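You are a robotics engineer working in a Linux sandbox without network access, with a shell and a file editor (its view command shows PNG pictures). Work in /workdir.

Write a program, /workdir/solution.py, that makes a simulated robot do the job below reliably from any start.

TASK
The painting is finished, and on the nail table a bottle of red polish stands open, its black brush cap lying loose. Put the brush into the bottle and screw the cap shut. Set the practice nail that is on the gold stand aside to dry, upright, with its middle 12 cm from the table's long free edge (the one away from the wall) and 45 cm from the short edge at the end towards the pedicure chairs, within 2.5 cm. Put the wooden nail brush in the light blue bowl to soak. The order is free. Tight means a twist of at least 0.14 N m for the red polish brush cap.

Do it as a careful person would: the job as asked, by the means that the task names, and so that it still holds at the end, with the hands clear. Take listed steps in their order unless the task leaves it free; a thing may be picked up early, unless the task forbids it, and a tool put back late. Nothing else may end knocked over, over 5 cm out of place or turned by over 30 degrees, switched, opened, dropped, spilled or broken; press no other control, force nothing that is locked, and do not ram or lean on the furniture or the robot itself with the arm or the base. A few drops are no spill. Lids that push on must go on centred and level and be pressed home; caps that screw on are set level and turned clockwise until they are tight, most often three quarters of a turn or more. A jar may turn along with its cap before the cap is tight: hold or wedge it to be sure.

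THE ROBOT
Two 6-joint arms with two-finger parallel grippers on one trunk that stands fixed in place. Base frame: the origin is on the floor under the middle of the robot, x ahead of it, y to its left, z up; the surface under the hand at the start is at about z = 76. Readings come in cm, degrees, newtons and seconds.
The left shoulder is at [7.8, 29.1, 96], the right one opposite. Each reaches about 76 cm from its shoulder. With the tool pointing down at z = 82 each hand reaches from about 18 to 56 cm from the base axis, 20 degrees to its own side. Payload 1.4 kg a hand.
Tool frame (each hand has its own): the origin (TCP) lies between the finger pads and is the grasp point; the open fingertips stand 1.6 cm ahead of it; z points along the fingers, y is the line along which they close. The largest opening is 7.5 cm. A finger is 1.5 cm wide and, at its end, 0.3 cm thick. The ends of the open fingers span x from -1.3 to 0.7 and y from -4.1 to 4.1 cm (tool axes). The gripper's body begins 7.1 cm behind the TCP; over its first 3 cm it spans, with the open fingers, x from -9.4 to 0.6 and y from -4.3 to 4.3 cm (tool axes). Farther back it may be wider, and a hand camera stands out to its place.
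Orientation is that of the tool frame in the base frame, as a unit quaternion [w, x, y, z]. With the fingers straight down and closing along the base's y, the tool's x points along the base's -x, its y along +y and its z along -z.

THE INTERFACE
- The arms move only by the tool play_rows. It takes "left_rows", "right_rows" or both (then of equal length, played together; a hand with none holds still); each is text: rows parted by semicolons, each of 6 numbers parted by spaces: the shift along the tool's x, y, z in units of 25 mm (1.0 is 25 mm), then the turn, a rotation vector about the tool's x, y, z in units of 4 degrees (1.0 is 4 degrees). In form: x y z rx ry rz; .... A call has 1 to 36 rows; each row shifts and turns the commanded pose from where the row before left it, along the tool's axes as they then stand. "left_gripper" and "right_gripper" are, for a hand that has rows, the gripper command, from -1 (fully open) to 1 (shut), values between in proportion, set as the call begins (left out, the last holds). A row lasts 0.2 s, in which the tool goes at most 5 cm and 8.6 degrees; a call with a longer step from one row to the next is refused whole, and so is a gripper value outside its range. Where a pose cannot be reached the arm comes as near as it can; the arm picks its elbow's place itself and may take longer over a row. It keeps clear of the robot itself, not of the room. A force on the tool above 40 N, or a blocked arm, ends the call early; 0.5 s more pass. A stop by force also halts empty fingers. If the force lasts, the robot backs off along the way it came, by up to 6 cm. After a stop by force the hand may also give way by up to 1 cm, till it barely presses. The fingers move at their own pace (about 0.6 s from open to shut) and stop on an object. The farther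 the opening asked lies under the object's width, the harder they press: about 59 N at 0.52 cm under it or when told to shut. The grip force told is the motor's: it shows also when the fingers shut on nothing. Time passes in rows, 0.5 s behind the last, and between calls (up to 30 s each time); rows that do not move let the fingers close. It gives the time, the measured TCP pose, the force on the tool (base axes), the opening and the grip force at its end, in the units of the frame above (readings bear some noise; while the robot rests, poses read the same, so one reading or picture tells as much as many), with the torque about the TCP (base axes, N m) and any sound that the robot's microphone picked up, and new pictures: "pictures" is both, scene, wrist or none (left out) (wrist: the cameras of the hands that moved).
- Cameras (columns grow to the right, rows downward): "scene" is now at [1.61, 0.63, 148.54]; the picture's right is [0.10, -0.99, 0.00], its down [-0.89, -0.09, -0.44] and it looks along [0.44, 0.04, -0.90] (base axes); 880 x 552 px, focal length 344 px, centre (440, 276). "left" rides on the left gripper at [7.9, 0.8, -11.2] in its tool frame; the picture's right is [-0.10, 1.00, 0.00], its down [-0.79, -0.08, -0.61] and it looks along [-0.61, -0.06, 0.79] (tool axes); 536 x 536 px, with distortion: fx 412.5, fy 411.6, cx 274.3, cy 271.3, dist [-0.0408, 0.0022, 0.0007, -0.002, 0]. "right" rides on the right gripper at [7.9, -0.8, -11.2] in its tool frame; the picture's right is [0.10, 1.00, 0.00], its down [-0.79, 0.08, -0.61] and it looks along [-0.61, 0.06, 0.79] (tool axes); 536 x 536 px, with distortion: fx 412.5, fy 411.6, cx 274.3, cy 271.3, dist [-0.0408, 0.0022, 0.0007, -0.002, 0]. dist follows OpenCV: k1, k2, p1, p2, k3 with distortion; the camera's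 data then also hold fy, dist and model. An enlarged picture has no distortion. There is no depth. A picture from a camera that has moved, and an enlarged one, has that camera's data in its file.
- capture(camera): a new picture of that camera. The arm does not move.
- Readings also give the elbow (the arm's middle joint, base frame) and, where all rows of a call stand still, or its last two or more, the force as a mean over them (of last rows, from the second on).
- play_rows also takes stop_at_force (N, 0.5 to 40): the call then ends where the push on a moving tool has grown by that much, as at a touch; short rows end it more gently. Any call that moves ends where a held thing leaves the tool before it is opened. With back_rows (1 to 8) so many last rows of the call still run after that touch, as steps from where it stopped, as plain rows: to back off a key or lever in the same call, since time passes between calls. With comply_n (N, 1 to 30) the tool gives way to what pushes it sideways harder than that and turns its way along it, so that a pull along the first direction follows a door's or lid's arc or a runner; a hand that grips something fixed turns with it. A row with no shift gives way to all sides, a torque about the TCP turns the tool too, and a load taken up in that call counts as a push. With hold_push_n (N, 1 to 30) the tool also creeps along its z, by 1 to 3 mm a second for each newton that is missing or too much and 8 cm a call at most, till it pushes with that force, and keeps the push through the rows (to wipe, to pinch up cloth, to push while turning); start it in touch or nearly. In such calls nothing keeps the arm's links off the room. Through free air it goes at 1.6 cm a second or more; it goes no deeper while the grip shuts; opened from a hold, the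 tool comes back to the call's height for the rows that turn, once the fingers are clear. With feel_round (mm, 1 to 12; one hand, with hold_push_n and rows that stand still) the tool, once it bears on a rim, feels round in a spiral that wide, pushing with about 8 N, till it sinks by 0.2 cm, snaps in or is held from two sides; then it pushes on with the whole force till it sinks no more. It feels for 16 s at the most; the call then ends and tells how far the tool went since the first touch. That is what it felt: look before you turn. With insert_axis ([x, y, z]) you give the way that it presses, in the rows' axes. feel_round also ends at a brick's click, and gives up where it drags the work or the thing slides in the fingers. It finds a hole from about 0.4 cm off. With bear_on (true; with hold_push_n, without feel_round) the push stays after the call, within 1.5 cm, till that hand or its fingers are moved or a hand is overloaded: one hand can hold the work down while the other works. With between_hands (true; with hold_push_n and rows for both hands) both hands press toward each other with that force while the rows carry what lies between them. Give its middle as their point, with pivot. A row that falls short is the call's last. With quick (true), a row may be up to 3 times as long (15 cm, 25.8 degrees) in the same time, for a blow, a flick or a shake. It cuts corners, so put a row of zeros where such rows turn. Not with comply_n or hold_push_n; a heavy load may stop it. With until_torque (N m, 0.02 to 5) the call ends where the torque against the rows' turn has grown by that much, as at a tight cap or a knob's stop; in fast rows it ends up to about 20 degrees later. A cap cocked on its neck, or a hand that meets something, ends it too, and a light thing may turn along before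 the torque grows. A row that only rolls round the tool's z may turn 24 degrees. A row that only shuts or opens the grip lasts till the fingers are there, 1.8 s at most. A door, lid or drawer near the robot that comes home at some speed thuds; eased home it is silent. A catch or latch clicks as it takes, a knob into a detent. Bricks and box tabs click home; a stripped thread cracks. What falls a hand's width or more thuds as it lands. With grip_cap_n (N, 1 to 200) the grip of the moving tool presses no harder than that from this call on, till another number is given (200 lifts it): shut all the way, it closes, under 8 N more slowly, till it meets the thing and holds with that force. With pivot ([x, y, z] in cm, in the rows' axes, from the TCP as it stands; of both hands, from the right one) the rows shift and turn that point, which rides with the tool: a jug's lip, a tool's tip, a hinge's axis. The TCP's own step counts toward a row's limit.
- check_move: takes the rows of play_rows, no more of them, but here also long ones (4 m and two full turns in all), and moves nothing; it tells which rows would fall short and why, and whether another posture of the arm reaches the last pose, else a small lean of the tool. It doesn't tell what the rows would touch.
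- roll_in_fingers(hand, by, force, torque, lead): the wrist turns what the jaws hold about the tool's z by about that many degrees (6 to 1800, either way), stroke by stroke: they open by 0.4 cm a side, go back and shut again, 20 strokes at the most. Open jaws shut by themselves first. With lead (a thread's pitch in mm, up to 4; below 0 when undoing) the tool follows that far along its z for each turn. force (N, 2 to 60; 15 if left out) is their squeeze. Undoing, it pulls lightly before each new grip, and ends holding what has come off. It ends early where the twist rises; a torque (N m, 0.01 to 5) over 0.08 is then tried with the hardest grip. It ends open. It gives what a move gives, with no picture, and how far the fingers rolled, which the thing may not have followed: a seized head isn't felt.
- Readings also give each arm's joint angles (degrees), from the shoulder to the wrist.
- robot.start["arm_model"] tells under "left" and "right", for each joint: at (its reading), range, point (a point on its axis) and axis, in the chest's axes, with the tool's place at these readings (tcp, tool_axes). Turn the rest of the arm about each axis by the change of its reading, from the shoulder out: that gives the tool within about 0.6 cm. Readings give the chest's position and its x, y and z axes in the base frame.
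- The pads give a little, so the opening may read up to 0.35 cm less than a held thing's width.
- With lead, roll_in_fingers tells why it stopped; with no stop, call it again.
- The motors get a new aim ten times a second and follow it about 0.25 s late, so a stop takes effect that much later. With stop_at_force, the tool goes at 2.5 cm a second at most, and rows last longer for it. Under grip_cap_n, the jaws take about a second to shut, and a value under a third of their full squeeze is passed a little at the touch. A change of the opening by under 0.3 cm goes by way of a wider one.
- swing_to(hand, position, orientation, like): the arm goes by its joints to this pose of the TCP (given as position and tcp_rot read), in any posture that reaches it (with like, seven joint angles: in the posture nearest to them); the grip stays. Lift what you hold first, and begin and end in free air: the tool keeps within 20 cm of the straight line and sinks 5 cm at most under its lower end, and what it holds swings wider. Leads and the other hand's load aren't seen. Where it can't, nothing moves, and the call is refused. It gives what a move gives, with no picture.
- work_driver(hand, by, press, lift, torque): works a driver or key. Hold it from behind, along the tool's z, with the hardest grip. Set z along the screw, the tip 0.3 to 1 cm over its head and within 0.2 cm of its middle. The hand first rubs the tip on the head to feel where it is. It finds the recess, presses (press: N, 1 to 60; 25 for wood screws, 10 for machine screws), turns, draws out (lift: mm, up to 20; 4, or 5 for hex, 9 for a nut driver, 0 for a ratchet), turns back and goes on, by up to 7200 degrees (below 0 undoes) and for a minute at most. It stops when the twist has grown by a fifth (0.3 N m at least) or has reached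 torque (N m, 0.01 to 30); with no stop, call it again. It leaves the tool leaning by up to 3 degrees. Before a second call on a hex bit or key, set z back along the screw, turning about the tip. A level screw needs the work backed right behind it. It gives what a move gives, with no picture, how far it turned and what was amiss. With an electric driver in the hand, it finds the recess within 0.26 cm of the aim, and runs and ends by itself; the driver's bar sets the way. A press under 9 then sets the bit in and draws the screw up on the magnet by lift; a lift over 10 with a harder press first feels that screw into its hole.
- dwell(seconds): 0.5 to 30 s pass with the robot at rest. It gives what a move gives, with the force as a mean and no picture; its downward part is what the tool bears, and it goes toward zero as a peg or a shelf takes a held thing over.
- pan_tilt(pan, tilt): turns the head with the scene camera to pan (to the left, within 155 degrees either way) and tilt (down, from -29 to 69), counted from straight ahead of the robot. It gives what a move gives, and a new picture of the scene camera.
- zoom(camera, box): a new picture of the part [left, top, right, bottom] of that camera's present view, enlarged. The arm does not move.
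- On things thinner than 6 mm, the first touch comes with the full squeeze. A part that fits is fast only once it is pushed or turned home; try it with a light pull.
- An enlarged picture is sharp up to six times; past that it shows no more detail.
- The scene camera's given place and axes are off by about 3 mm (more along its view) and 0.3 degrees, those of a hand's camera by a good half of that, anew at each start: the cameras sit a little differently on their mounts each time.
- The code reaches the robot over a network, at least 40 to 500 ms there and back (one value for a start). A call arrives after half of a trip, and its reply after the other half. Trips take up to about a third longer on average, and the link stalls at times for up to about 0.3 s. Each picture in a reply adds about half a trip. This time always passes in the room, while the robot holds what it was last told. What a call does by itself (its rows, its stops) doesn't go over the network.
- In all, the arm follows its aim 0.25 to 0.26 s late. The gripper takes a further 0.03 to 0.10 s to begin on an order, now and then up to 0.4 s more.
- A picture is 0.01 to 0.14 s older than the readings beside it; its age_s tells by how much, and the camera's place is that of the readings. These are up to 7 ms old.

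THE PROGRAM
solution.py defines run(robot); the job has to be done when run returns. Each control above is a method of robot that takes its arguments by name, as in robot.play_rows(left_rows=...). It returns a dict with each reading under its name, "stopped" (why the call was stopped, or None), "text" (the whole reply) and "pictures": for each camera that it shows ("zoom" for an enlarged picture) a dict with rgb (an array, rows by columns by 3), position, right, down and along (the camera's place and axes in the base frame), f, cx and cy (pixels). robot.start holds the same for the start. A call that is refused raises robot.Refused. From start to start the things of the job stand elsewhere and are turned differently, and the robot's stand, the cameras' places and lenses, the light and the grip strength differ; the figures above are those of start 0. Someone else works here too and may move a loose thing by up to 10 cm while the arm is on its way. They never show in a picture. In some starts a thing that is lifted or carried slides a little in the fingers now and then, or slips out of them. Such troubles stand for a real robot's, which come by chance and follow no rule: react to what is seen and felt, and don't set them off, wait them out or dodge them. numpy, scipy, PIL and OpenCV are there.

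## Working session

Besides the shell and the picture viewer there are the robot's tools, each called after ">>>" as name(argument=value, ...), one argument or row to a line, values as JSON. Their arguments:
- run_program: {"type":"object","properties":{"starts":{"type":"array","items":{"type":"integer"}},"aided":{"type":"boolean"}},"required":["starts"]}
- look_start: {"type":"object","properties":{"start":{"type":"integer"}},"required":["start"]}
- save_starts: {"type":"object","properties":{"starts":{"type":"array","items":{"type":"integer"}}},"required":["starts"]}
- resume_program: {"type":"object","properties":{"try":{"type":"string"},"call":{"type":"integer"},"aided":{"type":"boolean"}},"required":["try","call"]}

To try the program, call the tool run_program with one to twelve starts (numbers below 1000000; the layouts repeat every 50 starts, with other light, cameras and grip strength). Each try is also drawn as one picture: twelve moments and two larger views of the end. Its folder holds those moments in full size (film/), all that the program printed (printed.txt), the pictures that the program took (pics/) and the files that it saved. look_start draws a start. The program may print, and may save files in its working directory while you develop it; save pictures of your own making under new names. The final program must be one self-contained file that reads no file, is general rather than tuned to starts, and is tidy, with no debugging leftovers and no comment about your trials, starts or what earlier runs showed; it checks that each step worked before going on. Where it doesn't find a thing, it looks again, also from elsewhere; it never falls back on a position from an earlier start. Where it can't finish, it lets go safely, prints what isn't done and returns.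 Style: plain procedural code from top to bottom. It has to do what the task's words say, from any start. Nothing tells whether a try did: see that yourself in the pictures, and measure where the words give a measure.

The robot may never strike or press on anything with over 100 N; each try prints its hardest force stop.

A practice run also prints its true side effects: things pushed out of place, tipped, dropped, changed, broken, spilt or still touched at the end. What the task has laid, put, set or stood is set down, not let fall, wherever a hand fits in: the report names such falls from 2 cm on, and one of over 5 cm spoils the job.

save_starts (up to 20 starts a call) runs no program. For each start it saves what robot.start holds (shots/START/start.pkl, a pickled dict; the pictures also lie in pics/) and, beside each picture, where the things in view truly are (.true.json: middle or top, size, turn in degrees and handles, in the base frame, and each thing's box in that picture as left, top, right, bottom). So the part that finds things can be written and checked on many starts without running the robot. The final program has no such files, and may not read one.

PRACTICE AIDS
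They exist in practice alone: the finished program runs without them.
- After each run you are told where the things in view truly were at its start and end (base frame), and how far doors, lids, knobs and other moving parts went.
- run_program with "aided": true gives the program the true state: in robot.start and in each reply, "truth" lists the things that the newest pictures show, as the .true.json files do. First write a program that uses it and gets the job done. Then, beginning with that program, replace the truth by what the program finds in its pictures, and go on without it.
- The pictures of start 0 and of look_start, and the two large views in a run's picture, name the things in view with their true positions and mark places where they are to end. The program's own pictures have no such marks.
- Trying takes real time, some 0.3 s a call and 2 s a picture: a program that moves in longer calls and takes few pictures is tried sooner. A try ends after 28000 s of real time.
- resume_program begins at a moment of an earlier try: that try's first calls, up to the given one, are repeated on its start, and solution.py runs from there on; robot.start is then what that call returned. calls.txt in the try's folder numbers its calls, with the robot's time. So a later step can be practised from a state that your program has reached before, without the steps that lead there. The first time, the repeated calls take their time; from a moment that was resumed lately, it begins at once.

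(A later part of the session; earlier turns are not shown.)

```bash
cd /workdir; cat src/g_work.py src/z_run.py
```

```text
# ---------------------------------------------------------------- taking and setting down

LOW = 2.0  # a load is carried at this height where nothing is in its way


def pick_up(world, hand, name, source, grasp):
    hold, pose = HOLDS[name], source @ grasp
    travel(world, hand, pose, HIGH)
    set_fingers(world, hand, hold["opening"])
    watch(world, hand)
    move(world, hand, raised(pose, 4.5))
    shift = find_again(world, watch(world, hand), name)
    pose, source = shifted(pose, shift), shifted(source, shift)
    settle(world, hand, raised(pose, 4), 0.4)
    settle(world, hand, raised(pose, 1.2), 0.25)
    if np.linalg.norm(move(world, hand, raised(pose, -TOUCH), 0.5, touching=True)) > 0.9:
        raise RuntimeError("the fingers do not get down round the " + name)
    del world["things"][name]
    width = set_fingers(world, hand, 0, hold["squeeze"])
    note(" grip", name, width, origin(true_pose(world, hand)) - origin(pose))  # DEBUG
    if not hold["widths"][0] < width < hold["widths"][1]:
        set_fingers(world, hand, hold["opening"])
        raise RuntimeError("the fingers have not got hold of the " + name)
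    world[hand]["load"] = {"name": name, "pose": np.linalg.inv(grasp), "source": source}


def check_load(world, hand):
    name = world[hand]["load"]["name"]
    if opening(world, hand) < 0.6:
        raise RuntimeError("the %s has slipped out of the fingers" % name)


def tool_for(world, hand, target):
    """The pose of the tool that gives its load the target pose."""
    return target @ np.linalg.inv(world[hand]["load"]["pose"])


def release(world, hand):
    name = world[hand]["load"]["name"]
    set_fingers(world, hand, HOLDS[name]["opening"])
    world[hand]["load"] = None
    move(world, hand, raised(true_pose(world, hand), 5), 1.0)


def set_down(world, hand, target, floor=LOW, beyond=TOUCH):
    pose = tool_for(world, hand, target)
    travel(world, hand, pose, floor)
    check_load(world, hand)
    watch(world, hand)
    settle(world, hand, raised(pose, 1.5), 0.3)
    miss = move(world, hand, raised(pose, -beyond), 0.4, touching=True)
    note(" down", miss)  # DEBUG
    release(world, hand)


def carry(world, name, targets, into=None):
    """Take a thing a stage on its way; gives hand and target if it is now held for the last one."""
    room = plan_room(world, name)
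    if room:
        (name, hand, source, grasp, target), final = room, False
    else:
        hand, source, grasp, target, final = plan_carry(world, name, targets, into)
    pick_up(world, hand, name, source, grasp)
    if final:
        return hand, target
    if room:
        world["eased"].add(name)
    set_down(world, hand, target)
    return None, None


def put_away(world, hand):
    """Set a hand's load down on a place that is seen to be free, or back where it came from."""
    load = world[hand]["load"]
    name, before, clutter = load["name"], world["things"], world["clutter"]
    travel(world, hand, true_pose(world, hand), LOW)
    world["things"] = {}
    view = look_over(world)
    world["things"].pop(name, None)
    draw_map(world, [view])
    here = origin(true_pose(world, hand))
    spots = free_spots(world, free_space(world), here, here, 6, 40)[0]
    world["things"], world["clutter"] = {**before, **world["things"]}, clutter
    space = free_space(world)
    stops = np.concatenate([[load["source"]], *[spun(resting_pose(name, *spot[:2]), TURNS) for spot in spots]])
    costs = pose_costs(world, hand, tool_for(world, hand, stops), HOLDS[name]["opening"], space)
    costs[0] = 0 if clearance(space, placed(skin_points(name), stops[0])) > 0.3 and costs[0] < 20 else 50
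    set_down(world, hand, stops[(costs + 0.1 * distance(origin(stops), here)).argmin()])


def let_go(world):
    """After a setback, free both hands of what they still hold."""
    if world["holder"]:
        part_hands(world)
    for hand in SIDE:
        if opening(world, hand) < 0.6:
            world[hand]["load"] = None
        if world[hand]["load"]:
            put_away(world, hand)


# ---------------------------------------------------------------- putting the cap on

def close_look(world, hand, point, times):
    """An enlarged picture of a point from a hand's camera."""
    wide = hand_look(world, hand)
    read, error = read_pose(world, hand), pose_error(world, hand, read_joints(world, hand))
    return tinted(world, hand, displaced(enlarge(world, hand, wide, point, times), read, error))


def measure_cap(world, hand):
    """Find how the cap lies in the fingers."""
    tool, held = true_pose(world, hand), world[hand]["load"]["pose"]
    picture = close_look(world, hand, origin(tool @ held), 1.8)
    tool = true_pose(world, hand)

    def pose_of(numbers):
        return tool @ nudged(np.eye(4), numbers) @ held

    numbers, shares = fit_outline([picture], PARTS["cap"], pose_of, np.zeros(6), [0.5, 0.3, 0.5, 2, 8, 2],
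                                  (1.0, 0.6, 0.3, 0.2, 0.12, 0.08, 0.06))
    note(" in hand", numbers, shares[0], "tilt", np.degrees(np.arccos(pose_of(numbers)[2, 2])), truth_of(world, hand, "cap"))  # DEBUG
    keep("cap%d" % world["reply"]["time_s"], (picture, tool, held, truth_of(world, hand, "cap")))  # DEBUG
    world[hand]["load"]["pose"] = nudged(np.eye(4), numbers) @ held


def sight_bottle(world, hand, foot):
    """Where the middle of the bottle's foot is, as a hand's camera sees the polish from the side."""
    picture = close_look(world, hand, foot + 1.5 * UP, 2.8)
    found, shares = fit_outline([picture], [("reddish", POLISH_BODY)], lambda point: pose_at(point, np.eye(3)), foot,
                                [0.3, 0.3, 0.3], (0.8, 0.5, 0.3, 0.2, 0.12, 0.08))
    note(" sight", found - foot, shares[0])  # DEBUG
    keep("sight%d" % world["reply"]["time_s"], (picture, true_pose(world, hand), world[hand]["load"], foot, truth_of(world, hand, "cap", "bottle")))  # DEBUG
    trusted = shares[0, 0] > 0.3 and np.linalg.norm(found - foot) < 1.2
    return foot + trusted * (found - foot) * [1, 1, 0.6]  # the glass blurs the polish's top and bottom


def dab(world, hand, pose, rim, play, most):
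    """Dab the cap down here and there round its seat until it sinks past the height of rim.

    Gives the place where it did. The camera tells sideways places better than near and far."""
    offsets = grid_points([-0.75, -0.75], (61, 61), 40).reshape(-1, 3) * [1, 1, 0]
    sideways = offsets @ pose[:3, 1]
    chance = np.exp(-(offsets ** 2).sum(1) / (2 * (0.12 + play) ** 2) - sideways ** 2 / (2 * 0.15 ** 2))
    bias = np.zeros(3)

    def go(offset, height):
        move(world, hand, shifted(pose, offset - bias + height * UP), 0.2, touching=True)
        return origin(true_pose(world, hand)) - origin(pose)

    for count in range(most):
        offset = offsets[ndimage.gaussian_filter(chance.reshape(61, 61), 25 * play).argmax()]
        go(offset, rim + 0.8)
        above = go(offset, rim + 0.3)
        error = above - offset - (rim + 0.3) * UP
        bias[2] += np.clip(error[2], -0.15, 0.15)
        below = go(offset, rim - 0.35)
        if below[2] < rim - 0.1 or count == 0:
            below = go(offset, rim - 0.8)
        note("  dab", count, offset[:2], above, below, miss_of(world, hand, pose), level=1 if below[2] < rim - 0.28 or count == 0 else 2)  # DEBUG
        if below[2] < rim - 0.28:
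            return below * [1, 1, 0]
        rim, bias = (rim + below[2]) / 2, bias + 0.5 * error * [1, 1, 0]
        chance *= 1 - 0.8 * np.exp(-(distance(offsets, above) / play) ** 4)
    raise RuntimeError("the cap does not go down on the bottle")


def put_cap_on(world, hand, seat):
    """Lower the brush through the neck until the cap sits on it."""
    travel(world, hand, true_pose(world, hand), LOW)
    check_load(world, hand)
    measure_cap(world, hand)
    rim = NECK_TOP - CAP_SEAT
    pose = tool_for(world, hand, seat)
    outlook = shifted(pose, (rim + STEM_LENGTH - 1) * UP - 5 * heading(bearing(pose[:3, 2])))
    travel(world, hand, outlook, LOW)
    check_load(world, hand)
    watch(world, hand)
    if np.isfinite(pose_costs(world, hand, outlook, 2.2, free_space(world))):
        move(world, hand, outlook)
    measure_cap(world, hand)
    seat = pose_at(sight_bottle(world, hand, origin(seat) - CAP_SEAT * UP) + CAP_SEAT * UP, seat[:3, :3])
    pose = tool_for(world, hand, seat)
    travel(world, hand, raised(pose, rim + STEM_LENGTH + 1.2), NECK_TOP + 1.2)
    check_places(world, scene_look(world))
    offset = dab(world, hand, pose, rim + STEM_LENGTH, 0.22, 10)
    move(world, hand, shifted(pose, offset / 2 + 1.6 * UP), 0.25, touching=True)
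    seat = pose_at(sight_bottle(world, hand, origin(seat) - CAP_SEAT * UP) + CAP_SEAT * UP, seat[:3, :3])
    dab(world, hand, tool_for(world, hand, seat), rim, 0.1, 60)
    release(world, hand)


# ---------------------------------------------------------------- screwing it shut

YAWS = np.arange(0.0, 360, 10)
THREAD = 360  # degrees from seated to shut
FIRM = 0.4  # N m: well over the twist that counts as tight, as the joints' friction blurs the reading


def tip_grip(foot, yaws, lean, height, back=0.0):
    """The pose with the fingertips round the bottle's axis at this height, or drawn back from there."""
    axes = tool_axes(yaws, lean)
    return pose_at(foot + height * UP - (0.8 + back) * axes[..., 2], axes)


def holding(foot, yaws):
    return tip_grip(foot, yaws, -41, 2.3)


def turning(foot, yaws, back=0.0):
    """With the same yaw, the turning hand comes from the side opposite the holding one."""
    return tip_grip(foot, yaws, 65, 6.6, back)


def plan_screwing(world):
    """The best place for the bottle, the hand that holds it, that hand's yaw and the yaws of a stroke."""
    space = free_space(world, "capped bottle")
    here = np.r_[world["things"]["capped bottle"][:2], TABLE_Z]
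    feet = np.vstack([here, free_spots(world, space, here, here, 4.5, 150)[0]])[:, None]
    trouble = 5.0 * (distance(feet, here) > 0) + 0.05 * distance(feet, here)
    plans = []
    for holder, turner in OTHER.items():
        hold = pose_costs(world, holder, holding(feet, YAWS), HOLDS["capped bottle"]["opening"], space)
        twist = np.maximum(*[pose_costs(world, turner, turning(feet, YAWS, back), 3.6, space) for back in (0, 5)])
        for first, last in ((3, -3), (3, -1), (2, -2), (1, -3)):
            steps = np.arange(first, last - 1, -1)
            costs = trouble + hold + np.max([np.roll(twist, -step, 1) for step in steps], 0) + 12 / (first - last)
            spot, yaw = np.unravel_index(costs.argmin(), costs.shape)
            plans.append((costs.min(), feet[spot, 0], holder, YAWS[yaw], YAWS[yaw] + 10 * steps))
    cost, *plan = min(plans, key=lambda found: found[0])
    note("screwing", cost, *plan)  # DEBUG
    if np.isinf(cost):
        raise RuntimeError("there is no place where both hands get at the bottle")
    return plan


def twist_between(world, holder):
    """The twist that the hands bear against each other."""
    return (world["reply"][OTHER[holder] + "_ft_torque"][2] - world["reply"][holder + "_ft_torque"][2]) / 2


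def stroke(world, holder, foot, yaws):
    """Grip the cap and turn it through these yaws; tells whether it got tight on the way."""
    turner = OTHER[holder]
    settle(world, turner, turning(foot, yaws[0]), 0.2)
    if not 1.4 < set_fingers(world, turner, 0) < 2.5:
        raise RuntimeError("the fingers have not got hold of the cap")
    slack = twist_between(world, holder)
    state(world, turner, "grip %.2f" % slack, turning(foot, yaws[0]))  # DEBUG
    for yaw in np.arange(yaws[0], yaws[-1], -5):
        poses = turning(foot - TOUCH * UP, yaw - np.array([2.5, 5]))
        drive(world, turner, joints_for(world, turner, poses)[0], touching=True)
        world["turned"] += 5
        world["tw"] = world.get("tw", [])[-5:] + [twist_between(world, holder)]; world["tw"][-1] > FIRM and state(world, turner, "tw %.2f" % world["tw"][-1], turning(foot, yaw))  # DEBUG
        if twist_between(world, holder) - max(slack, 0) > FIRM:
            return True
    return False


def held_foot(world):
    holder = world["holder"]
    return np.r_[origin(true_pose(world, holder) @ world[holder]["load"]["pose"])[:2], TABLE_Z]


def part_hands(world):
    """Take the turning hand off the cap, then the holding one off the bottle."""
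    holder, turner = world["holder"], OTHER[world["holder"]]
    if distance(origin(true_pose(world, turner)), held_foot(world)) < 3.5:
        play(world, turner, [read_joints(world, turner)] * 2)
        set_fingers(world, turner, 3.6)
        pose = true_pose(world, turner)
        move(world, turner, shifted(pose, -5 * pose[:3, 2]), 1.0)
    set_fingers(world, holder, HOLDS["capped bottle"]["opening"])
    world["holder"] = None
    release(world, holder)


def screw_cap(world, foot, holder, yaw, yaws):
    """Hold the bottle on the table with one hand, and turn the cap with the other until it is tight."""
    turner = OTHER[holder]
    pick_up(world, holder, "capped bottle", pose_at(foot, np.eye(3)), holding(np.zeros(3), yaw))
    world["holder"] = holder
    ready = turning(held_foot(world), yaws[0], 5)
    travel(world, turner, ready, HIGH)
    set_fingers(world, turner, 3.6)
    watch(world, turner)
    settle(world, turner, ready, 0.4)
    mismatch = sight_bottle(world, turner, held_foot(world)) - held_foot(world)
    for _ in range(int(2 * THREAD / np.ptp(yaws))):
        world["tight"] = stroke(world, holder, held_foot(world) + mismatch, yaws)
        note(" stroke", world["turned"], np.array(world["tw"]), world["rel"], level=1 if world["tight"] or world["turned"] > 400 else 2)  # DEBUG
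        if world["tight"]:
            return part_hands(world)
        play(world, turner, [read_joints(world, turner) + world[turner]["sag"]])
        set_fingers(world, turner, 3.6)
        way_back = turning(held_foot(world) + mismatch, np.arange(yaws[-1], yaws[0], 5))
        drive(world, turner, joints_for(world, turner, way_back)[0])
    raise RuntimeError("the cap does not get tight")


def polish_shut(world):
    return world["tight"] and "capped bottle" in world["things"] and world["home"] is None


def shift_bottle(world, place):
    hand, target = carry(world, "capped bottle", spun(resting_pose("bottle", *place[:2]), TURNS))
    if hand:
        set_down(world, hand, target)
    return hand is not None


def shut_polish(world):
    """Do the next stage: cap on, bottle to where both hands get at it, cap tight, bottle back."""
    place = world["things"].get("capped bottle")
    if place is None:
        need(world, "bottle", "cap")
        world.update(tight=False, turned=0)
        seats = spun(raised(resting_pose("bottle", *world["things"]["bottle"]), CAP_SEAT), TURNS)
        hand, seat = carry(world, "cap", seats, "bottle")
        if hand:
            put_cap_on(world, hand, seat)
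    elif world["tight"]:
        if shift_bottle(world, world["home"]):
            world["home"] = None
    else:
        foot, *grips = plan_screwing(world)
        if distance(foot, place) == 0:
            screw_cap(world, foot, *grips)
        else:
            if world["home"] is None:
                world["home"] = place
            shift_bottle(world, foot)


# ---------------------------------------------------------------- the nail brush and the practice nail

def need(world, *names):
    for name in names:
        if name not in world["things"]:
            raise RuntimeError("the %s is not found" % name)


def brush_soaks(world):
    things = world["things"]
    return {"brush", "bowl"} <= things.keys() and distance(things["brush"], things["bowl"]) < 3.5


def soak_brush(world):
    need(world, "brush", "bowl")
    hand, target = carry(world, "brush", spun(raised(resting_pose("bowl", *world["things"]["bowl"]), 1.7), TURNS))
    if hand:
        set_down(world, hand, target, 7.5, 0.4)


def nail_dries(world):
    return "stand" in world["things"] and distance(world["things"]["stand"], drying_place(world)) < 1


def dry_nail(world):
    need(world, "stand")
    hand, target = carry(world, "stand", spun(resting_pose("stand", *drying_place(world)), TURNS))
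    if hand:
        set_down(world, hand, target)


# ---------------------------------------------------------------- the whole job

MOST_STAGES, MOST_SETBACKS = 40, 7  # in all, and in one job
JOBS = {
    "screwing the red polish shut": (polish_shut, shut_polish),
    "putting the nail brush in the bowl": (brush_soaks, soak_brush),
    "setting the practice nail aside": (nail_dries, dry_nail),
}


def new_world(robot):
    world = {"robot": robot, "reply": robot.start, "spots": np.zeros((0, 5)), "tints": {}, "table": None,
             "things": {}, "clutter": np.zeros(MAP_SHAPE), "eased": set(),
             "holder": None, "turned": 0, "tight": False, "home": None}
    for hand in SIDE:
        joints = read_joints(world, hand)
        count = error_basis(hand, joints).shape[1]
        world[hand] = {"aim": joints, "drag": np.zeros(6), "sag": np.zeros(6), "stick": JOINT_STICK,
                       "faults": np.zeros(count), "doubt": np.eye(count), "load": None, "stopped": False}
    return world


def run(robot):
    world = new_world(robot)
    setbacks = dict.fromkeys(JOBS, 0)
    undone = list(JOBS)
    for _ in range(MOST_STAGES):
        job = None
        try:
            let_go(world)
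            if world["table"] is None:
                find_table(world)
            survey(world)
            for hand in SIDE:
                if not world[hand]["faults"].any():
                    look_from_hand(world, hand)
            save_world(world)  # DEBUG
            undone = [job for job, (done, _) in JOBS.items() if not done(world)]
            job = min(undone, key=lambda name: setbacks[name] // 2, default=None)
            if job is None or setbacks[job] > MOST_SETBACKS:
                break
            JOBS[job][1](world)
        except (RuntimeError, robot.Refused) as setback:
            note("SETBACK", world["reply"]["time_s"], setback)  # DEBUG
            if job:
                setbacks[job] += 1
                print("Setback in %s: %s." % (job, setback))
    print("Not done: %s." % "; ".join(undone) if undone else "All three jobs are done.")
```

```bash
cd /workdir; cat src/c_see.py src/f_survey.py
```

```text
# ---------------------------------------------------------------- shapes and colours of the things

def rings(*profile):
    """Points of a solid of revolution about z, from (radius, height) pairs."""
    return np.vstack([radius * heading(np.arange(0.0, 360, 10)) + height * UP for radius, height in profile])


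def rounded_block(length, width, *profile):
    """Points of a block with rounded corners, from (inset, height) pairs."""
    corner = rings(*[(1.25 - inset, height) for inset, height in profile])[::3]
    return np.vstack([corner + [a * (length / 2 - 1.25), b * (width / 2 - 1.25), 0] for a in (-1, 1) for b in (-1, 1)])


NECK_TOP, CAP_SEAT, STEM_LENGTH, CAP_SLANT = 4.9, 4.35, 3.2, 5.0
POLISH = rings((1.44, 2.4))
POLISH_BODY = rings((1.6, 0.15), (1.6, 2.05), (1.44, 2.25))
CAP_BODY = rings((1.08, 0), (1.08, 1.15), (0.85, 3.45), (0.7, 3.6))
CAP_STEM = rings((0.12, 0), (0.12, -1.8))
CAP_BRISTLES = rings((0.15, -1.8), (0.25, -2.75), (0.2, -STEM_LENGTH))
BOTTLE_BODY = rings((1.72, 0), (1.72, 3.2))
BOWL_WALL = rings((3.5, 0), (6.4, 2.0), (7.1, 5.6), (6.2, 5.6))
# A thing's convex parts: colour, points, and the shares of the outline and of the inside that usually show it.
# Its origin is under its middle; the cap's is in its opening.
PARTS = {
    "bottle": [("red", POLISH, 0.55, 0.4), ("dark", rings((0.76, 4.85)), 0.7, 0.1)],
    "capped bottle": [("black", CAP_BODY + 4.2 * UP, 0.7, 0.4), ("red", POLISH, 0.2, 0.25)],
    "cap": [("black", CAP_BODY, 0.85, 0.4), ("red", CAP_BRISTLES, 0.7, 0.3)],
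    "stand": [("gold", rings((1.88, 0), (1.9, 0.45), (1.75, 0.6)), 0.6, 0.4)],
    "brush": [("wood", rounded_block(9.5, 3.6, (0.2, 1.4), (0, 1.8), (0, 2.9), (0.45, 3.4)), 0.6, 0.4)],
    "bowl": [("blue", rings((6.95, 5.5)), 0.7, 0.4)],
    "pink bottle": [("pink", POLISH, 0.4, 0.4)],
    "coral bottle": [("coral", POLISH, 0.4, 0.4)],
}
SHUT_BOTTLES = ["capped bottle", "pink bottle", "coral bottle"]
# Convex solids that hold each thing whole, for keeping clear of it.
SOLIDS = {
    "bottle": [BOTTLE_BODY, rings((0.8, 3.2), (0.8, NECK_TOP))],
    "cap": [CAP_BODY, CAP_STEM, CAP_BRISTLES],
    "stand": [rings((1.9, 0), (1.9, 0.6)), rings((1.2, 0.6), (1.2, 2.7))],
    "brush": [rounded_block(9.5, 3.6, (0, 0), (0, 3.4))],
    "bowl": [BOWL_WALL],
    **dict.fromkeys(SHUT_BOTTLES, [BOTTLE_BODY, rings((1.1, 3.2), (1.1, 7.8))]),
}


def resting_pose(name, x, y, yaw=0.0):
    """The pose of a thing at rest on the table; the cap lies with its brush towards yaw."""
    if name == "cap":
        return spun(pose_at([x, y, TABLE_Z + 1.19], turn([0, -90 - CAP_SLANT, 0])), yaw)
    return pose_at([x, y, TABLE_Z], turn(yaw * UP))


def log_colours(picture):
    """Red and blue against green, and brightness, as logarithms."""
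    level = np.log(cv2.GaussianBlur(picture["rgb"].astype(np.float32), (0, 0), 0.8) + 8)
    return np.stack([level[..., 0] - level[..., 1], level[..., 2] - level[..., 1], level.max(2)], -1)


def common_tint(colours, start=None):
    """The colour that most of the brighter ones among these share, or the like one nearest to start."""
    colours = colours[colours[:, 2] >= np.percentile(colours[:, 2], 95) - 0.5]
    if start is None:
        counts, reds, blues = np.histogram2d(colours[:, 0], colours[:, 1], 50, [[-0.4, 0.6], [-0.7, 0.3]])
        i, j = np.unravel_index(ndimage.uniform_filter(counts, 3).argmax(), counts.shape)
        start = [reds[i] + 0.01, blues[j] + 0.01]
    tint = np.r_[start[:2], np.median(colours[:, 2])]
    for _ in range(2):
        near = np.linalg.norm(colours[:, :2] - tint[:2], axis=1) < 0.04
        if near.sum() > 30:
            tint = np.median(colours[near], 0)
    return tint


def tinted(world, camera, picture):
    """The picture with its colours told against the table top's, which takes out light and colour cast."""
    colours = log_colours(picture)
    if camera not in world["tints"]:
        rows, columns = np.indices(colours.shape[:2])[:, ::6, ::6].reshape(2, -1)
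        ground = on_table(picture, np.c_[columns, rows])
        near = np.hypot(*ground[:, :2].T) < 80 if world["table"] is None else table_margin(world, ground) > 0
        world["tints"][camera] = common_tint(colours[rows[near], columns[near]])
    colours -= common_tint(colours[::4, ::4].reshape(-1, 3), world["tints"][camera])
    clipped = (picture["rgb"][..., 0] > 248) & (picture["rgb"][..., 2] < 240)
    colours[clipped, 0] = np.maximum(colours[clipped, 0], 0)
    return {**picture, "colours": colours}


def paint(picture, colour):
    """How surely each pixel has this colour: above zero inside, below zero outside."""
    if colour not in picture:
        red, blue, light = np.moveaxis(picture["colours"], 2, 0)
        tests = {
            "table": lambda: [0.045 - abs(red), 0.05 - abs(blue + 0.01), (light + 0.65) / 3],
            "towel": lambda: [red - 0.01, 0.14 - red, -0.04 - blue, (light + 0.65) / 3],
            "red": lambda: [red - 0.33, 2 * (blue - 0.04 * red), 2 * (0.46 * red - blue)],
            "reddish": lambda: [red - 0.3],
            "pink": lambda: [red - 0.25, 2 * (blue - 0.48 * red)],
            "coral": lambda: [red - 0.36, 2 * (0.02 * red - blue), 2 * (blue + 0.4 * red)],
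            "gold": lambda: [-0.24 - blue, -2 * red - blue, 4 * (red - 0.06)],
            "wood": lambda: [2 * (red - 0.09), -0.6 * red - blue, blue + 1.9 * red, 0.36 - red],
            "blue": lambda: [2 * (-0.08 - red), red + 0.32, blue - 0.02, 0.3 - blue, (light + 0.7) / 3],
            "dark": lambda: [0.55 - np.exp(light), 0.5 - red],
            "black": lambda: [0.42 - np.exp(light), 0.3 - abs(red), blue + 0.2],
        }
        picture[colour] = np.min(tests[colour](), 0).astype(np.float32)
    return picture[colour]


def sample(image, pixels):
    return cv2.remap(image, pixels.astype(np.float32), None, cv2.INTER_LINEAR, borderMode=cv2.BORDER_REPLICATE)


def outline_edges(picture, colour, points, reach):
    """Probe round a convex part's outline for the edge of its colour, within reach cm.

    Gives the probes as blends of the points, their outward directions in cm per pixel,
    the pixels of the edge, and at which probes it was found."""
    pixels = project(picture, points)
    hull = cv2.convexHull(pixels.astype(np.float32), returnPoints=False)[:, 0]
    sides = pixels[np.roll(hull, -1)] - pixels[hull]
    run = np.r_[0, np.cumsum(np.linalg.norm(sides, axis=1))]
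    index, share = np.divmod(np.interp((np.arange(64) + 0.5) / 64 * run[-1], run, np.arange(len(run))), 1)
    index = index.astype(int) % len(hull)
    blends = np.zeros((64, len(points)))
    blends[np.arange(64), hull[index]] = 1 - share
    blends[np.arange(64), np.roll(hull, -1)[index]] += share
    outward = unit(sides[index][:, ::-1] * [1, -1] + 1e-9)
    scale = picture["f"] / max((points.mean(0) - picture["position"]) @ picture["along"], 1.0)
    steps = np.linspace(-1, 1, 41) * max(reach * scale, 2.5)
    probes = blends @ pixels
    values = sample(paint(picture, colour), probes[:, None] + steps[:, None] * outward[:, None])
    crossing = (values[:, :-1] > 0) & (values[:, 1:] <= 0)
    at = steps[:-1] + (steps[1] - steps[0]) * values[:, :-1] / np.maximum(values[:, :-1] - values[:, 1:], 1e-6)
    at = np.where(crossing, at, 1e4)
    nearest = at[np.arange(64), abs(at).argmin(1)]
    return blends, outward / scale, probes + nearest[:, None] * outward, crossing.any(1) & in_frame(picture, probes)


def fit_outline(pictures, parts, pose_of, start, leeway, reaches=(1.0, 0.6, 0.3, 0.2, 0.15)):
    """Adjust the numbers of a pose until the parts' outlines lie on the pictures' colour edges.

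    Gives the numbers, and for each picture and part the share of its outline that was found."""
    start = np.array(start, float)
    numbers = start.copy()
    for reach in reaches:
        probes = [(picture, points, outline_edges(picture, colour, placed(points, pose_of(numbers)), reach))
                  for picture in pictures for colour, points, *_ in parts]

        def misses(trial):
            pose = pose_of(trial)
            return [((project(picture, blends[found] @ placed(points, pose)) - edge[found]) * outward[found]).sum(1)
                    for picture, points, (blends, outward, edge, found) in probes]

        miss = np.concatenate(misses(numbers))
        slopes = np.stack([(np.concatenate(misses(numbers + 0.02 * step)) - miss) / 0.02
                           for step in np.eye(len(numbers))], 1)
        prior = np.diag((0.15 / np.array(leeway, float)) ** 2)
        change = np.zeros(len(numbers))
        for _ in range(5):
            weighted = slopes.T / (1 + ((miss + slopes @ change) / (0.25 * reach)) ** 2)
            change = np.linalg.solve(weighted @ slopes + prior, prior @ (start - numbers) - weighted @ miss)
        numbers = numbers + change
    shares = [(abs(miss) < 0.8 * reaches[-1]).sum() / 64 for miss in misses(numbers)]
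    return numbers, np.reshape(shares, (len(pictures), len(parts)))


def silhouette(picture, solids, grow=0.0):
    mask = np.zeros(picture["rgb"].shape[:2], np.uint8)
    for points in solids:
        depths = (points - picture["position"]) @ picture["along"]
        if depths.min() > 1:
            hull = cv2.convexHull(np.round(project(picture, points)).astype(np.int32))
            cv2.fillConvexPoly(mask, hull, 1)
            cv2.polylines(mask, [hull], True, 1, 1 + int(2 * grow * picture["f"] / depths.mean()))
    return mask > 0


def fit_resting(picture, name, place):
    """Fit a thing that rests near a place (x, y, yaw); gives the place and how well it fits, about 1 at best."""
    parts = PARTS[name]
    size = 2.0 if name == "bowl" else 1.3 if name == "brush" else 1.0
    place, shares = fit_outline([picture], parts, lambda numbers: resting_pose(name, *numbers), place, [3, 3, 40],
                                size * np.array([1.5, 1.0, 0.6, 0.3, 0.2, 0.15]))
    fits = []
    for share, (colour, points, usual_share, usual_fill) in zip(shares[0], parts):
        inside = silhouette(picture, [placed(points, resting_pose(name, *place))])
        fill = (paint(picture, colour)[inside] > 0).sum() / max(inside.sum(), 1)
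        fits.append(share / usual_share * min(1.0, fill / usual_fill))
        note("    part", name, colour, place, share, fill, level=3)  # DEBUG
    return place, min(fits)


def blobs(picture, colour, height, least, most):
    """Patches of a colour whose areas lie between these bounds, each as points at this height."""
    count, labels, stats, _ = cv2.connectedComponentsWithStats((paint(picture, colour) > 0).astype(np.uint8))
    found = []
    for label in 1 + np.flatnonzero(stats[1:, 4] > 12):
        left, top, width, rows, area = stats[label]
        pixels = np.argwhere(labels[top:top + rows, left:left + width] == label)[::1 + area // 400, ::-1]
        points = on_table(picture, pixels + [left, top], height)
        if least < area * ((points.mean(0) - picture["position"]) @ picture["along"] / picture["f"]) ** 2 < most:
            found.append(points)
    return found


def first_guesses(picture, name):
    if name == "cap":
        stems = [stem.mean(0) for stem in blobs(picture, "red", 1.3, 0.25, 14)]
        bodies = [body.mean(0) for body in blobs(picture, "black", 1.1, 3, 22)]
        return [[*(body + 1.75 * unit(stem - body))[:2], bearing(stem - body)]
                for body in bodies for stem in stems if 2 < np.linalg.norm(stem - body) < 7]
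    height, least, most = {"stand": (0.4, 1.5, 16), "brush": (2.6, 10, 55), "bowl": (5.5, 25, 260),
                           "capped bottle": (6.1, 3, 14)}.get(name, (1.8, 2.5, 16))
    guesses = []
    for points in blobs(picture, PARTS[name][0][0], height, least, most):
        along = np.linalg.eigh(np.cov(points[:, :2].T))[1][:, 1]
        guesses.append([*points.mean(0)[:2], bearing(along) if name == "brush" else 0.0])
    return guesses


def find_thing(world, pictures, name):
    """The place (x, y, yaw) where a thing fits best in these pictures and how well, or None and 0."""
    fits = [fit_resting(picture, name, guess) for picture in pictures for guess in first_guesses(picture, name)
            if table_margin(world, np.array(guess)) > -1 and np.hypot(*guess[:2]) < 90]
    return max(fits, key=lambda fit: fit[1], default=(None, 0.0))


# ---------------------------------------------------------------- the table

def table_margin(world, points):
    """How far inside the table's edges points lie."""
    table = world["table"]
    local = (points[..., :2] - table["corner"]) @ table["axes"]
    return np.minimum(local, table["size"] - local).min(-1)


def fit_table(pictures):
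    """The table top as a corner, two axes and a size.

    The corner joins the free long edge and the short edge towards the pedicure chairs, which is the
    left one for someone who faces the wall. The axes run from it to the wall and along the free edge."""
    corner, shape, scale = np.array([-50.0, -160.0]), (600, 960), 3
    top = np.zeros(shape, bool)
    for picture in pictures:
        pixels = project(picture, grid_points(corner, shape, scale))
        top |= in_frame(picture, pixels) & (sample(paint(picture, "table"), pixels) > 0)
    labels, count = ndimage.label(ndimage.binary_opening(top, iterations=2))
    if not count:
        return None
    top = labels == 1 + np.bincount(labels.ravel())[1:].argmax()
    points = corner + np.argwhere(top & ~ndimage.binary_erosion(top)) / scale
    box = cv2.boxPoints(cv2.minAreaRect(points.astype(np.float32)))
    inward = unit(min(box[1] - box[0], box[2] - box[1], key=np.linalg.norm))
    inward = inward * np.sign(inward @ box.mean(0))
    for band in (4.0, 1.5, 1.0):
        depth = points @ inward
        edge = points[depth < np.percentile(depth, 1) + band]
        across = np.linalg.eigh(np.cov(edge.T))[1][:, 0]
        inward = across * np.sign(across @ inward)
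    axes = np.array([inward, [inward[1], -inward[0]]]).T
    local = points @ axes
    eye = pictures[0]["position"]
    front = np.median(edge @ inward)
    front += (front - eye[:2] @ inward) * TOP_THICKNESS / (eye[2] - TABLE_Z)  # the edge's face shows below it
    start = np.array([front, np.sort(local[:, 1])[15]])
    return {"corner": axes @ start, "axes": axes, "size": local.max(0) - start}


# ---------------------------------------------------------------- looking round

HIGH = 12.0  # an empty hand crosses the table at this height
FOUND = 0.5  # the least fit at which a thing counts as seen


def arm_solids(world):
    """Boxes round the upper arms and forearms."""
    cube = box_points(*[(-4.5, 4.5)] * 3, 9)
    points = [forward(hand, read_joints(world, hand))[1] for hand in SIDE]
    return [np.vstack([arm[link] + cube, arm[link + 1] + cube]) for arm in points for link in (1, 2)]


def hold_out(world, hand, azimuth, reach, height, lean=5, yaw=0):
    """Bring the hand to a place in free air, told from its shoulder."""
    pose = pose_at(shoulder(hand) * [1, 1, 0] + reach * heading(azimuth) + (TABLE_Z + height) * UP,
                   tool_axes(azimuth + yaw, lean))
    if np.linalg.norm(origin(pose) - origin(true_pose(world, hand))) > 4:
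        travel(world, hand, pose, HIGH + 2)


def park(world):
    """Turn both arms out to the sides, along the table's edge."""
    facing = 0 if world["table"] is None else bearing(world["table"]["axes"][:, 0])
    for hand, side in SIDE.items():
        hold_out(world, hand, np.clip(facing + 90 * side, -135, 135), 29, 26, 20)


def turn_head(world, pan):
    reply = world["robot"].pan_tilt(pan=float(pan), tilt=55)
    return tinted(world, "scene", reply["pictures"]["scene"])


def scene_look(world):
    return tinted(world, "scene", world["robot"].capture(camera="scene")["pictures"]["scene"])


def work_area(world):
    """Points of the table within about an arm's length."""
    ground = grid_points(MAP_CORNER, MAP_SHAPE, 1 / CELL)[::4, ::4]
    near = np.minimum(*[distance(ground, shoulder(hand)) for hand in SIDE]) < 76
    return ground[near & (np.hypot(ground[..., 0], ground[..., 1]) < 82) & (table_margin(world, ground) > 0)]


def find_table(world):
    """Measure the table, and leave the head turned to where the work is."""
    facing = 0.0
    for _ in range(2):
        park(world)
        world["table"] = fit_table([turn_head(world, facing + pan) for pan in (0, -45, 45)])
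        if world["table"] is None:
            raise RuntimeError("the table is not seen")
        facing = bearing(world["table"]["axes"][:, 0])
        if abs(facing) < 15:
            break
    turn_head(world, bearing(work_area(world).mean(0)))


def scene_tiles(world, view):
    """Enlarged pictures that together cover the work area."""
    size = np.array(view["rgb"].shape[1::-1])
    tile = size * min(view["f"] / 1100, 1)
    area = work_area(world)
    pixels = project(view, area[abs((area - area.mean(0))[:, :2] @ world["table"]["axes"][:, 1]) < 50])
    low, high = pixels.min(0).clip(0, size - tile), (pixels.max(0) - tile).clip(0, size - tile)
    lefts, tops = [np.linspace(a, b, int(np.ceil(abs(b - a) / (0.85 * c))) + 1) for a, b, c in zip(low, high, tile)]
    for left in lefts:
        for top in tops:
            box = [int(left), int(top), int(left + tile[0]), int(top + tile[1])]
            yield tinted(world, "scene", world["robot"].zoom(camera="scene", box=box)["pictures"]["zoom"])


def note_things(world, pictures, view=None):
    """Add what these pictures show of the things not yet found; the scene view serves for a closer look."""
    things = world["things"]
    for name in [name for name in PARTS if name not in things]:
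        place, fit = find_thing(world, pictures, name)
        if fit > FOUND / 2 and view is not None and name in ("bottle", "capped bottle", "cap"):
            close = enlarge(world, "scene", view, [*place[:2], TABLE_Z + 3], 6)
            place, fit = fit_resting(tinted(world, "scene", close), name, place)
        if fit > FOUND:
            things[name] = place
        world.setdefault("fits", {})[name] = fit  # DEBUG
    for name, rival in (("capped bottle", "coral bottle"), ("capped bottle", "pink bottle"),
                        ("bottle", "capped bottle"), ("cap", "capped bottle")):
        if name in things and rival in things and distance(things[name], things[rival]) < 2:
            del things[name]


def look_over(world):
    """Search the work area with the scene camera for things, and for spots to steer the hands by."""
    view = scene_look(world)
    tiles = list(scene_tiles(world, view))
    for spot in np.vstack([find_spots(tile, 130) for tile in tiles]):
        if not (distance(world["spots"], spot) < 0.4).any():
            world["spots"] = np.vstack([world["spots"], spot])
    note_things(world, tiles, view)
    return view


def look_from_hand(world, hand):
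    """Pictures of the work area from several poses of a hand, which also teach the arm's faults."""
    side = SIDE[hand]
    middle = bearing(work_area(world).mean(0) - shoulder(hand))
    pictures = []
    for swing, reach, lean, yaw in ((15, 28, 5, 0), (0, 34, -10, -70), (-10, 44, 30, 0), (15, 38, 0, 60)):
        hold_out(world, hand, middle + side * swing, reach, 17, lean, side * yaw)
        pictures.append(tinted(world, hand, hand_look(world, hand)))
    park(world)
    return pictures


def all_found(world):
    things = world["things"].keys()
    return {"stand", "brush", "bowl"} <= things and ("capped bottle" in things or {"bottle", "cap"} <= things)


def draw_map(world, views):
    world["clutter"] = clutter_heights(world, views)
    ground = grid_points(MAP_CORNER, MAP_SHAPE, 1 / CELL)
    bare = np.any([sample(paint(view, "table"), project(view, ground)) > 0 for view in views], 0)
    world["bare"] = ndimage.binary_closing(ndimage.binary_opening(bare), iterations=6)


def survey(world):
    """Find the things anew: with the arms to the sides, then ahead, then with the hands' cameras."""
    park(world)
    world["things"] = {}
    views = [look_over(world)]
    if not all_found(world):
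        for hand in SIDE:
            hold_out(world, hand, 0, 44, 30, 30)
        views.append(look_over(world))
        park(world)
    for hand in SIDE:
        if not all_found(world):
            note_things(world, look_from_hand(world, hand))
    draw_map(world, views)
    note("survey", *[x for n, p in world["things"].items() for x in ("|", n, p[:2].round(1), world["fits"][n]) if n not in world.get("was", {}) or distance(p, world["was"][n]) > 0.4], "missing", [n for n in world.get("was", {}) if n not in world["things"]]); world["was"] = dict(world["things"])  # DEBUG


def check_places(world, picture):
    """Object if the picture shows bare table where a thing should stand."""
    bare = (paint(picture, "table") > 0) & ~silhouette(picture, arm_solids(world))
    for name, place in world["things"].items():
        points = placed(PARTS[name][0][1], resting_pose(name, *place))
        depth = (points.mean(0) - picture["position"]) @ picture["along"]
        patch = cv2.distanceTransform((bare & silhouette(picture, [points])).astype(np.uint8), cv2.DIST_L2, 3).max()
        note("   bare", name, patch * depth / picture["f"], level=1 if patch * depth / picture["f"] > 0.35 else 3)  # DEBUG
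        if patch * depth / picture["f"] > 0.65:
            raise RuntimeError("the %s is no longer where it was" % name)


def watch(world, hand):
    """Check the scene, and give the picture of the hand's camera."""
    check_places(world, scene_look(world))
    return tinted(world, hand, hand_look(world, hand))


def find_again(world, picture, name):
    """How far a hand's picture shows a thing from where it is thought to be."""
    place, fit = fit_resting(picture, name, world["things"][name])
    shift = (place - world["things"][name]) * [1, 1, 0]
    note("  again", name, place - world["things"][name], fit, picture["spots"])  # DEBUG
    if fit < FOUND / 2 or np.linalg.norm(shift) > 1.5:
        raise RuntimeError("the %s is not where it was seen" % name)
    return shift
```

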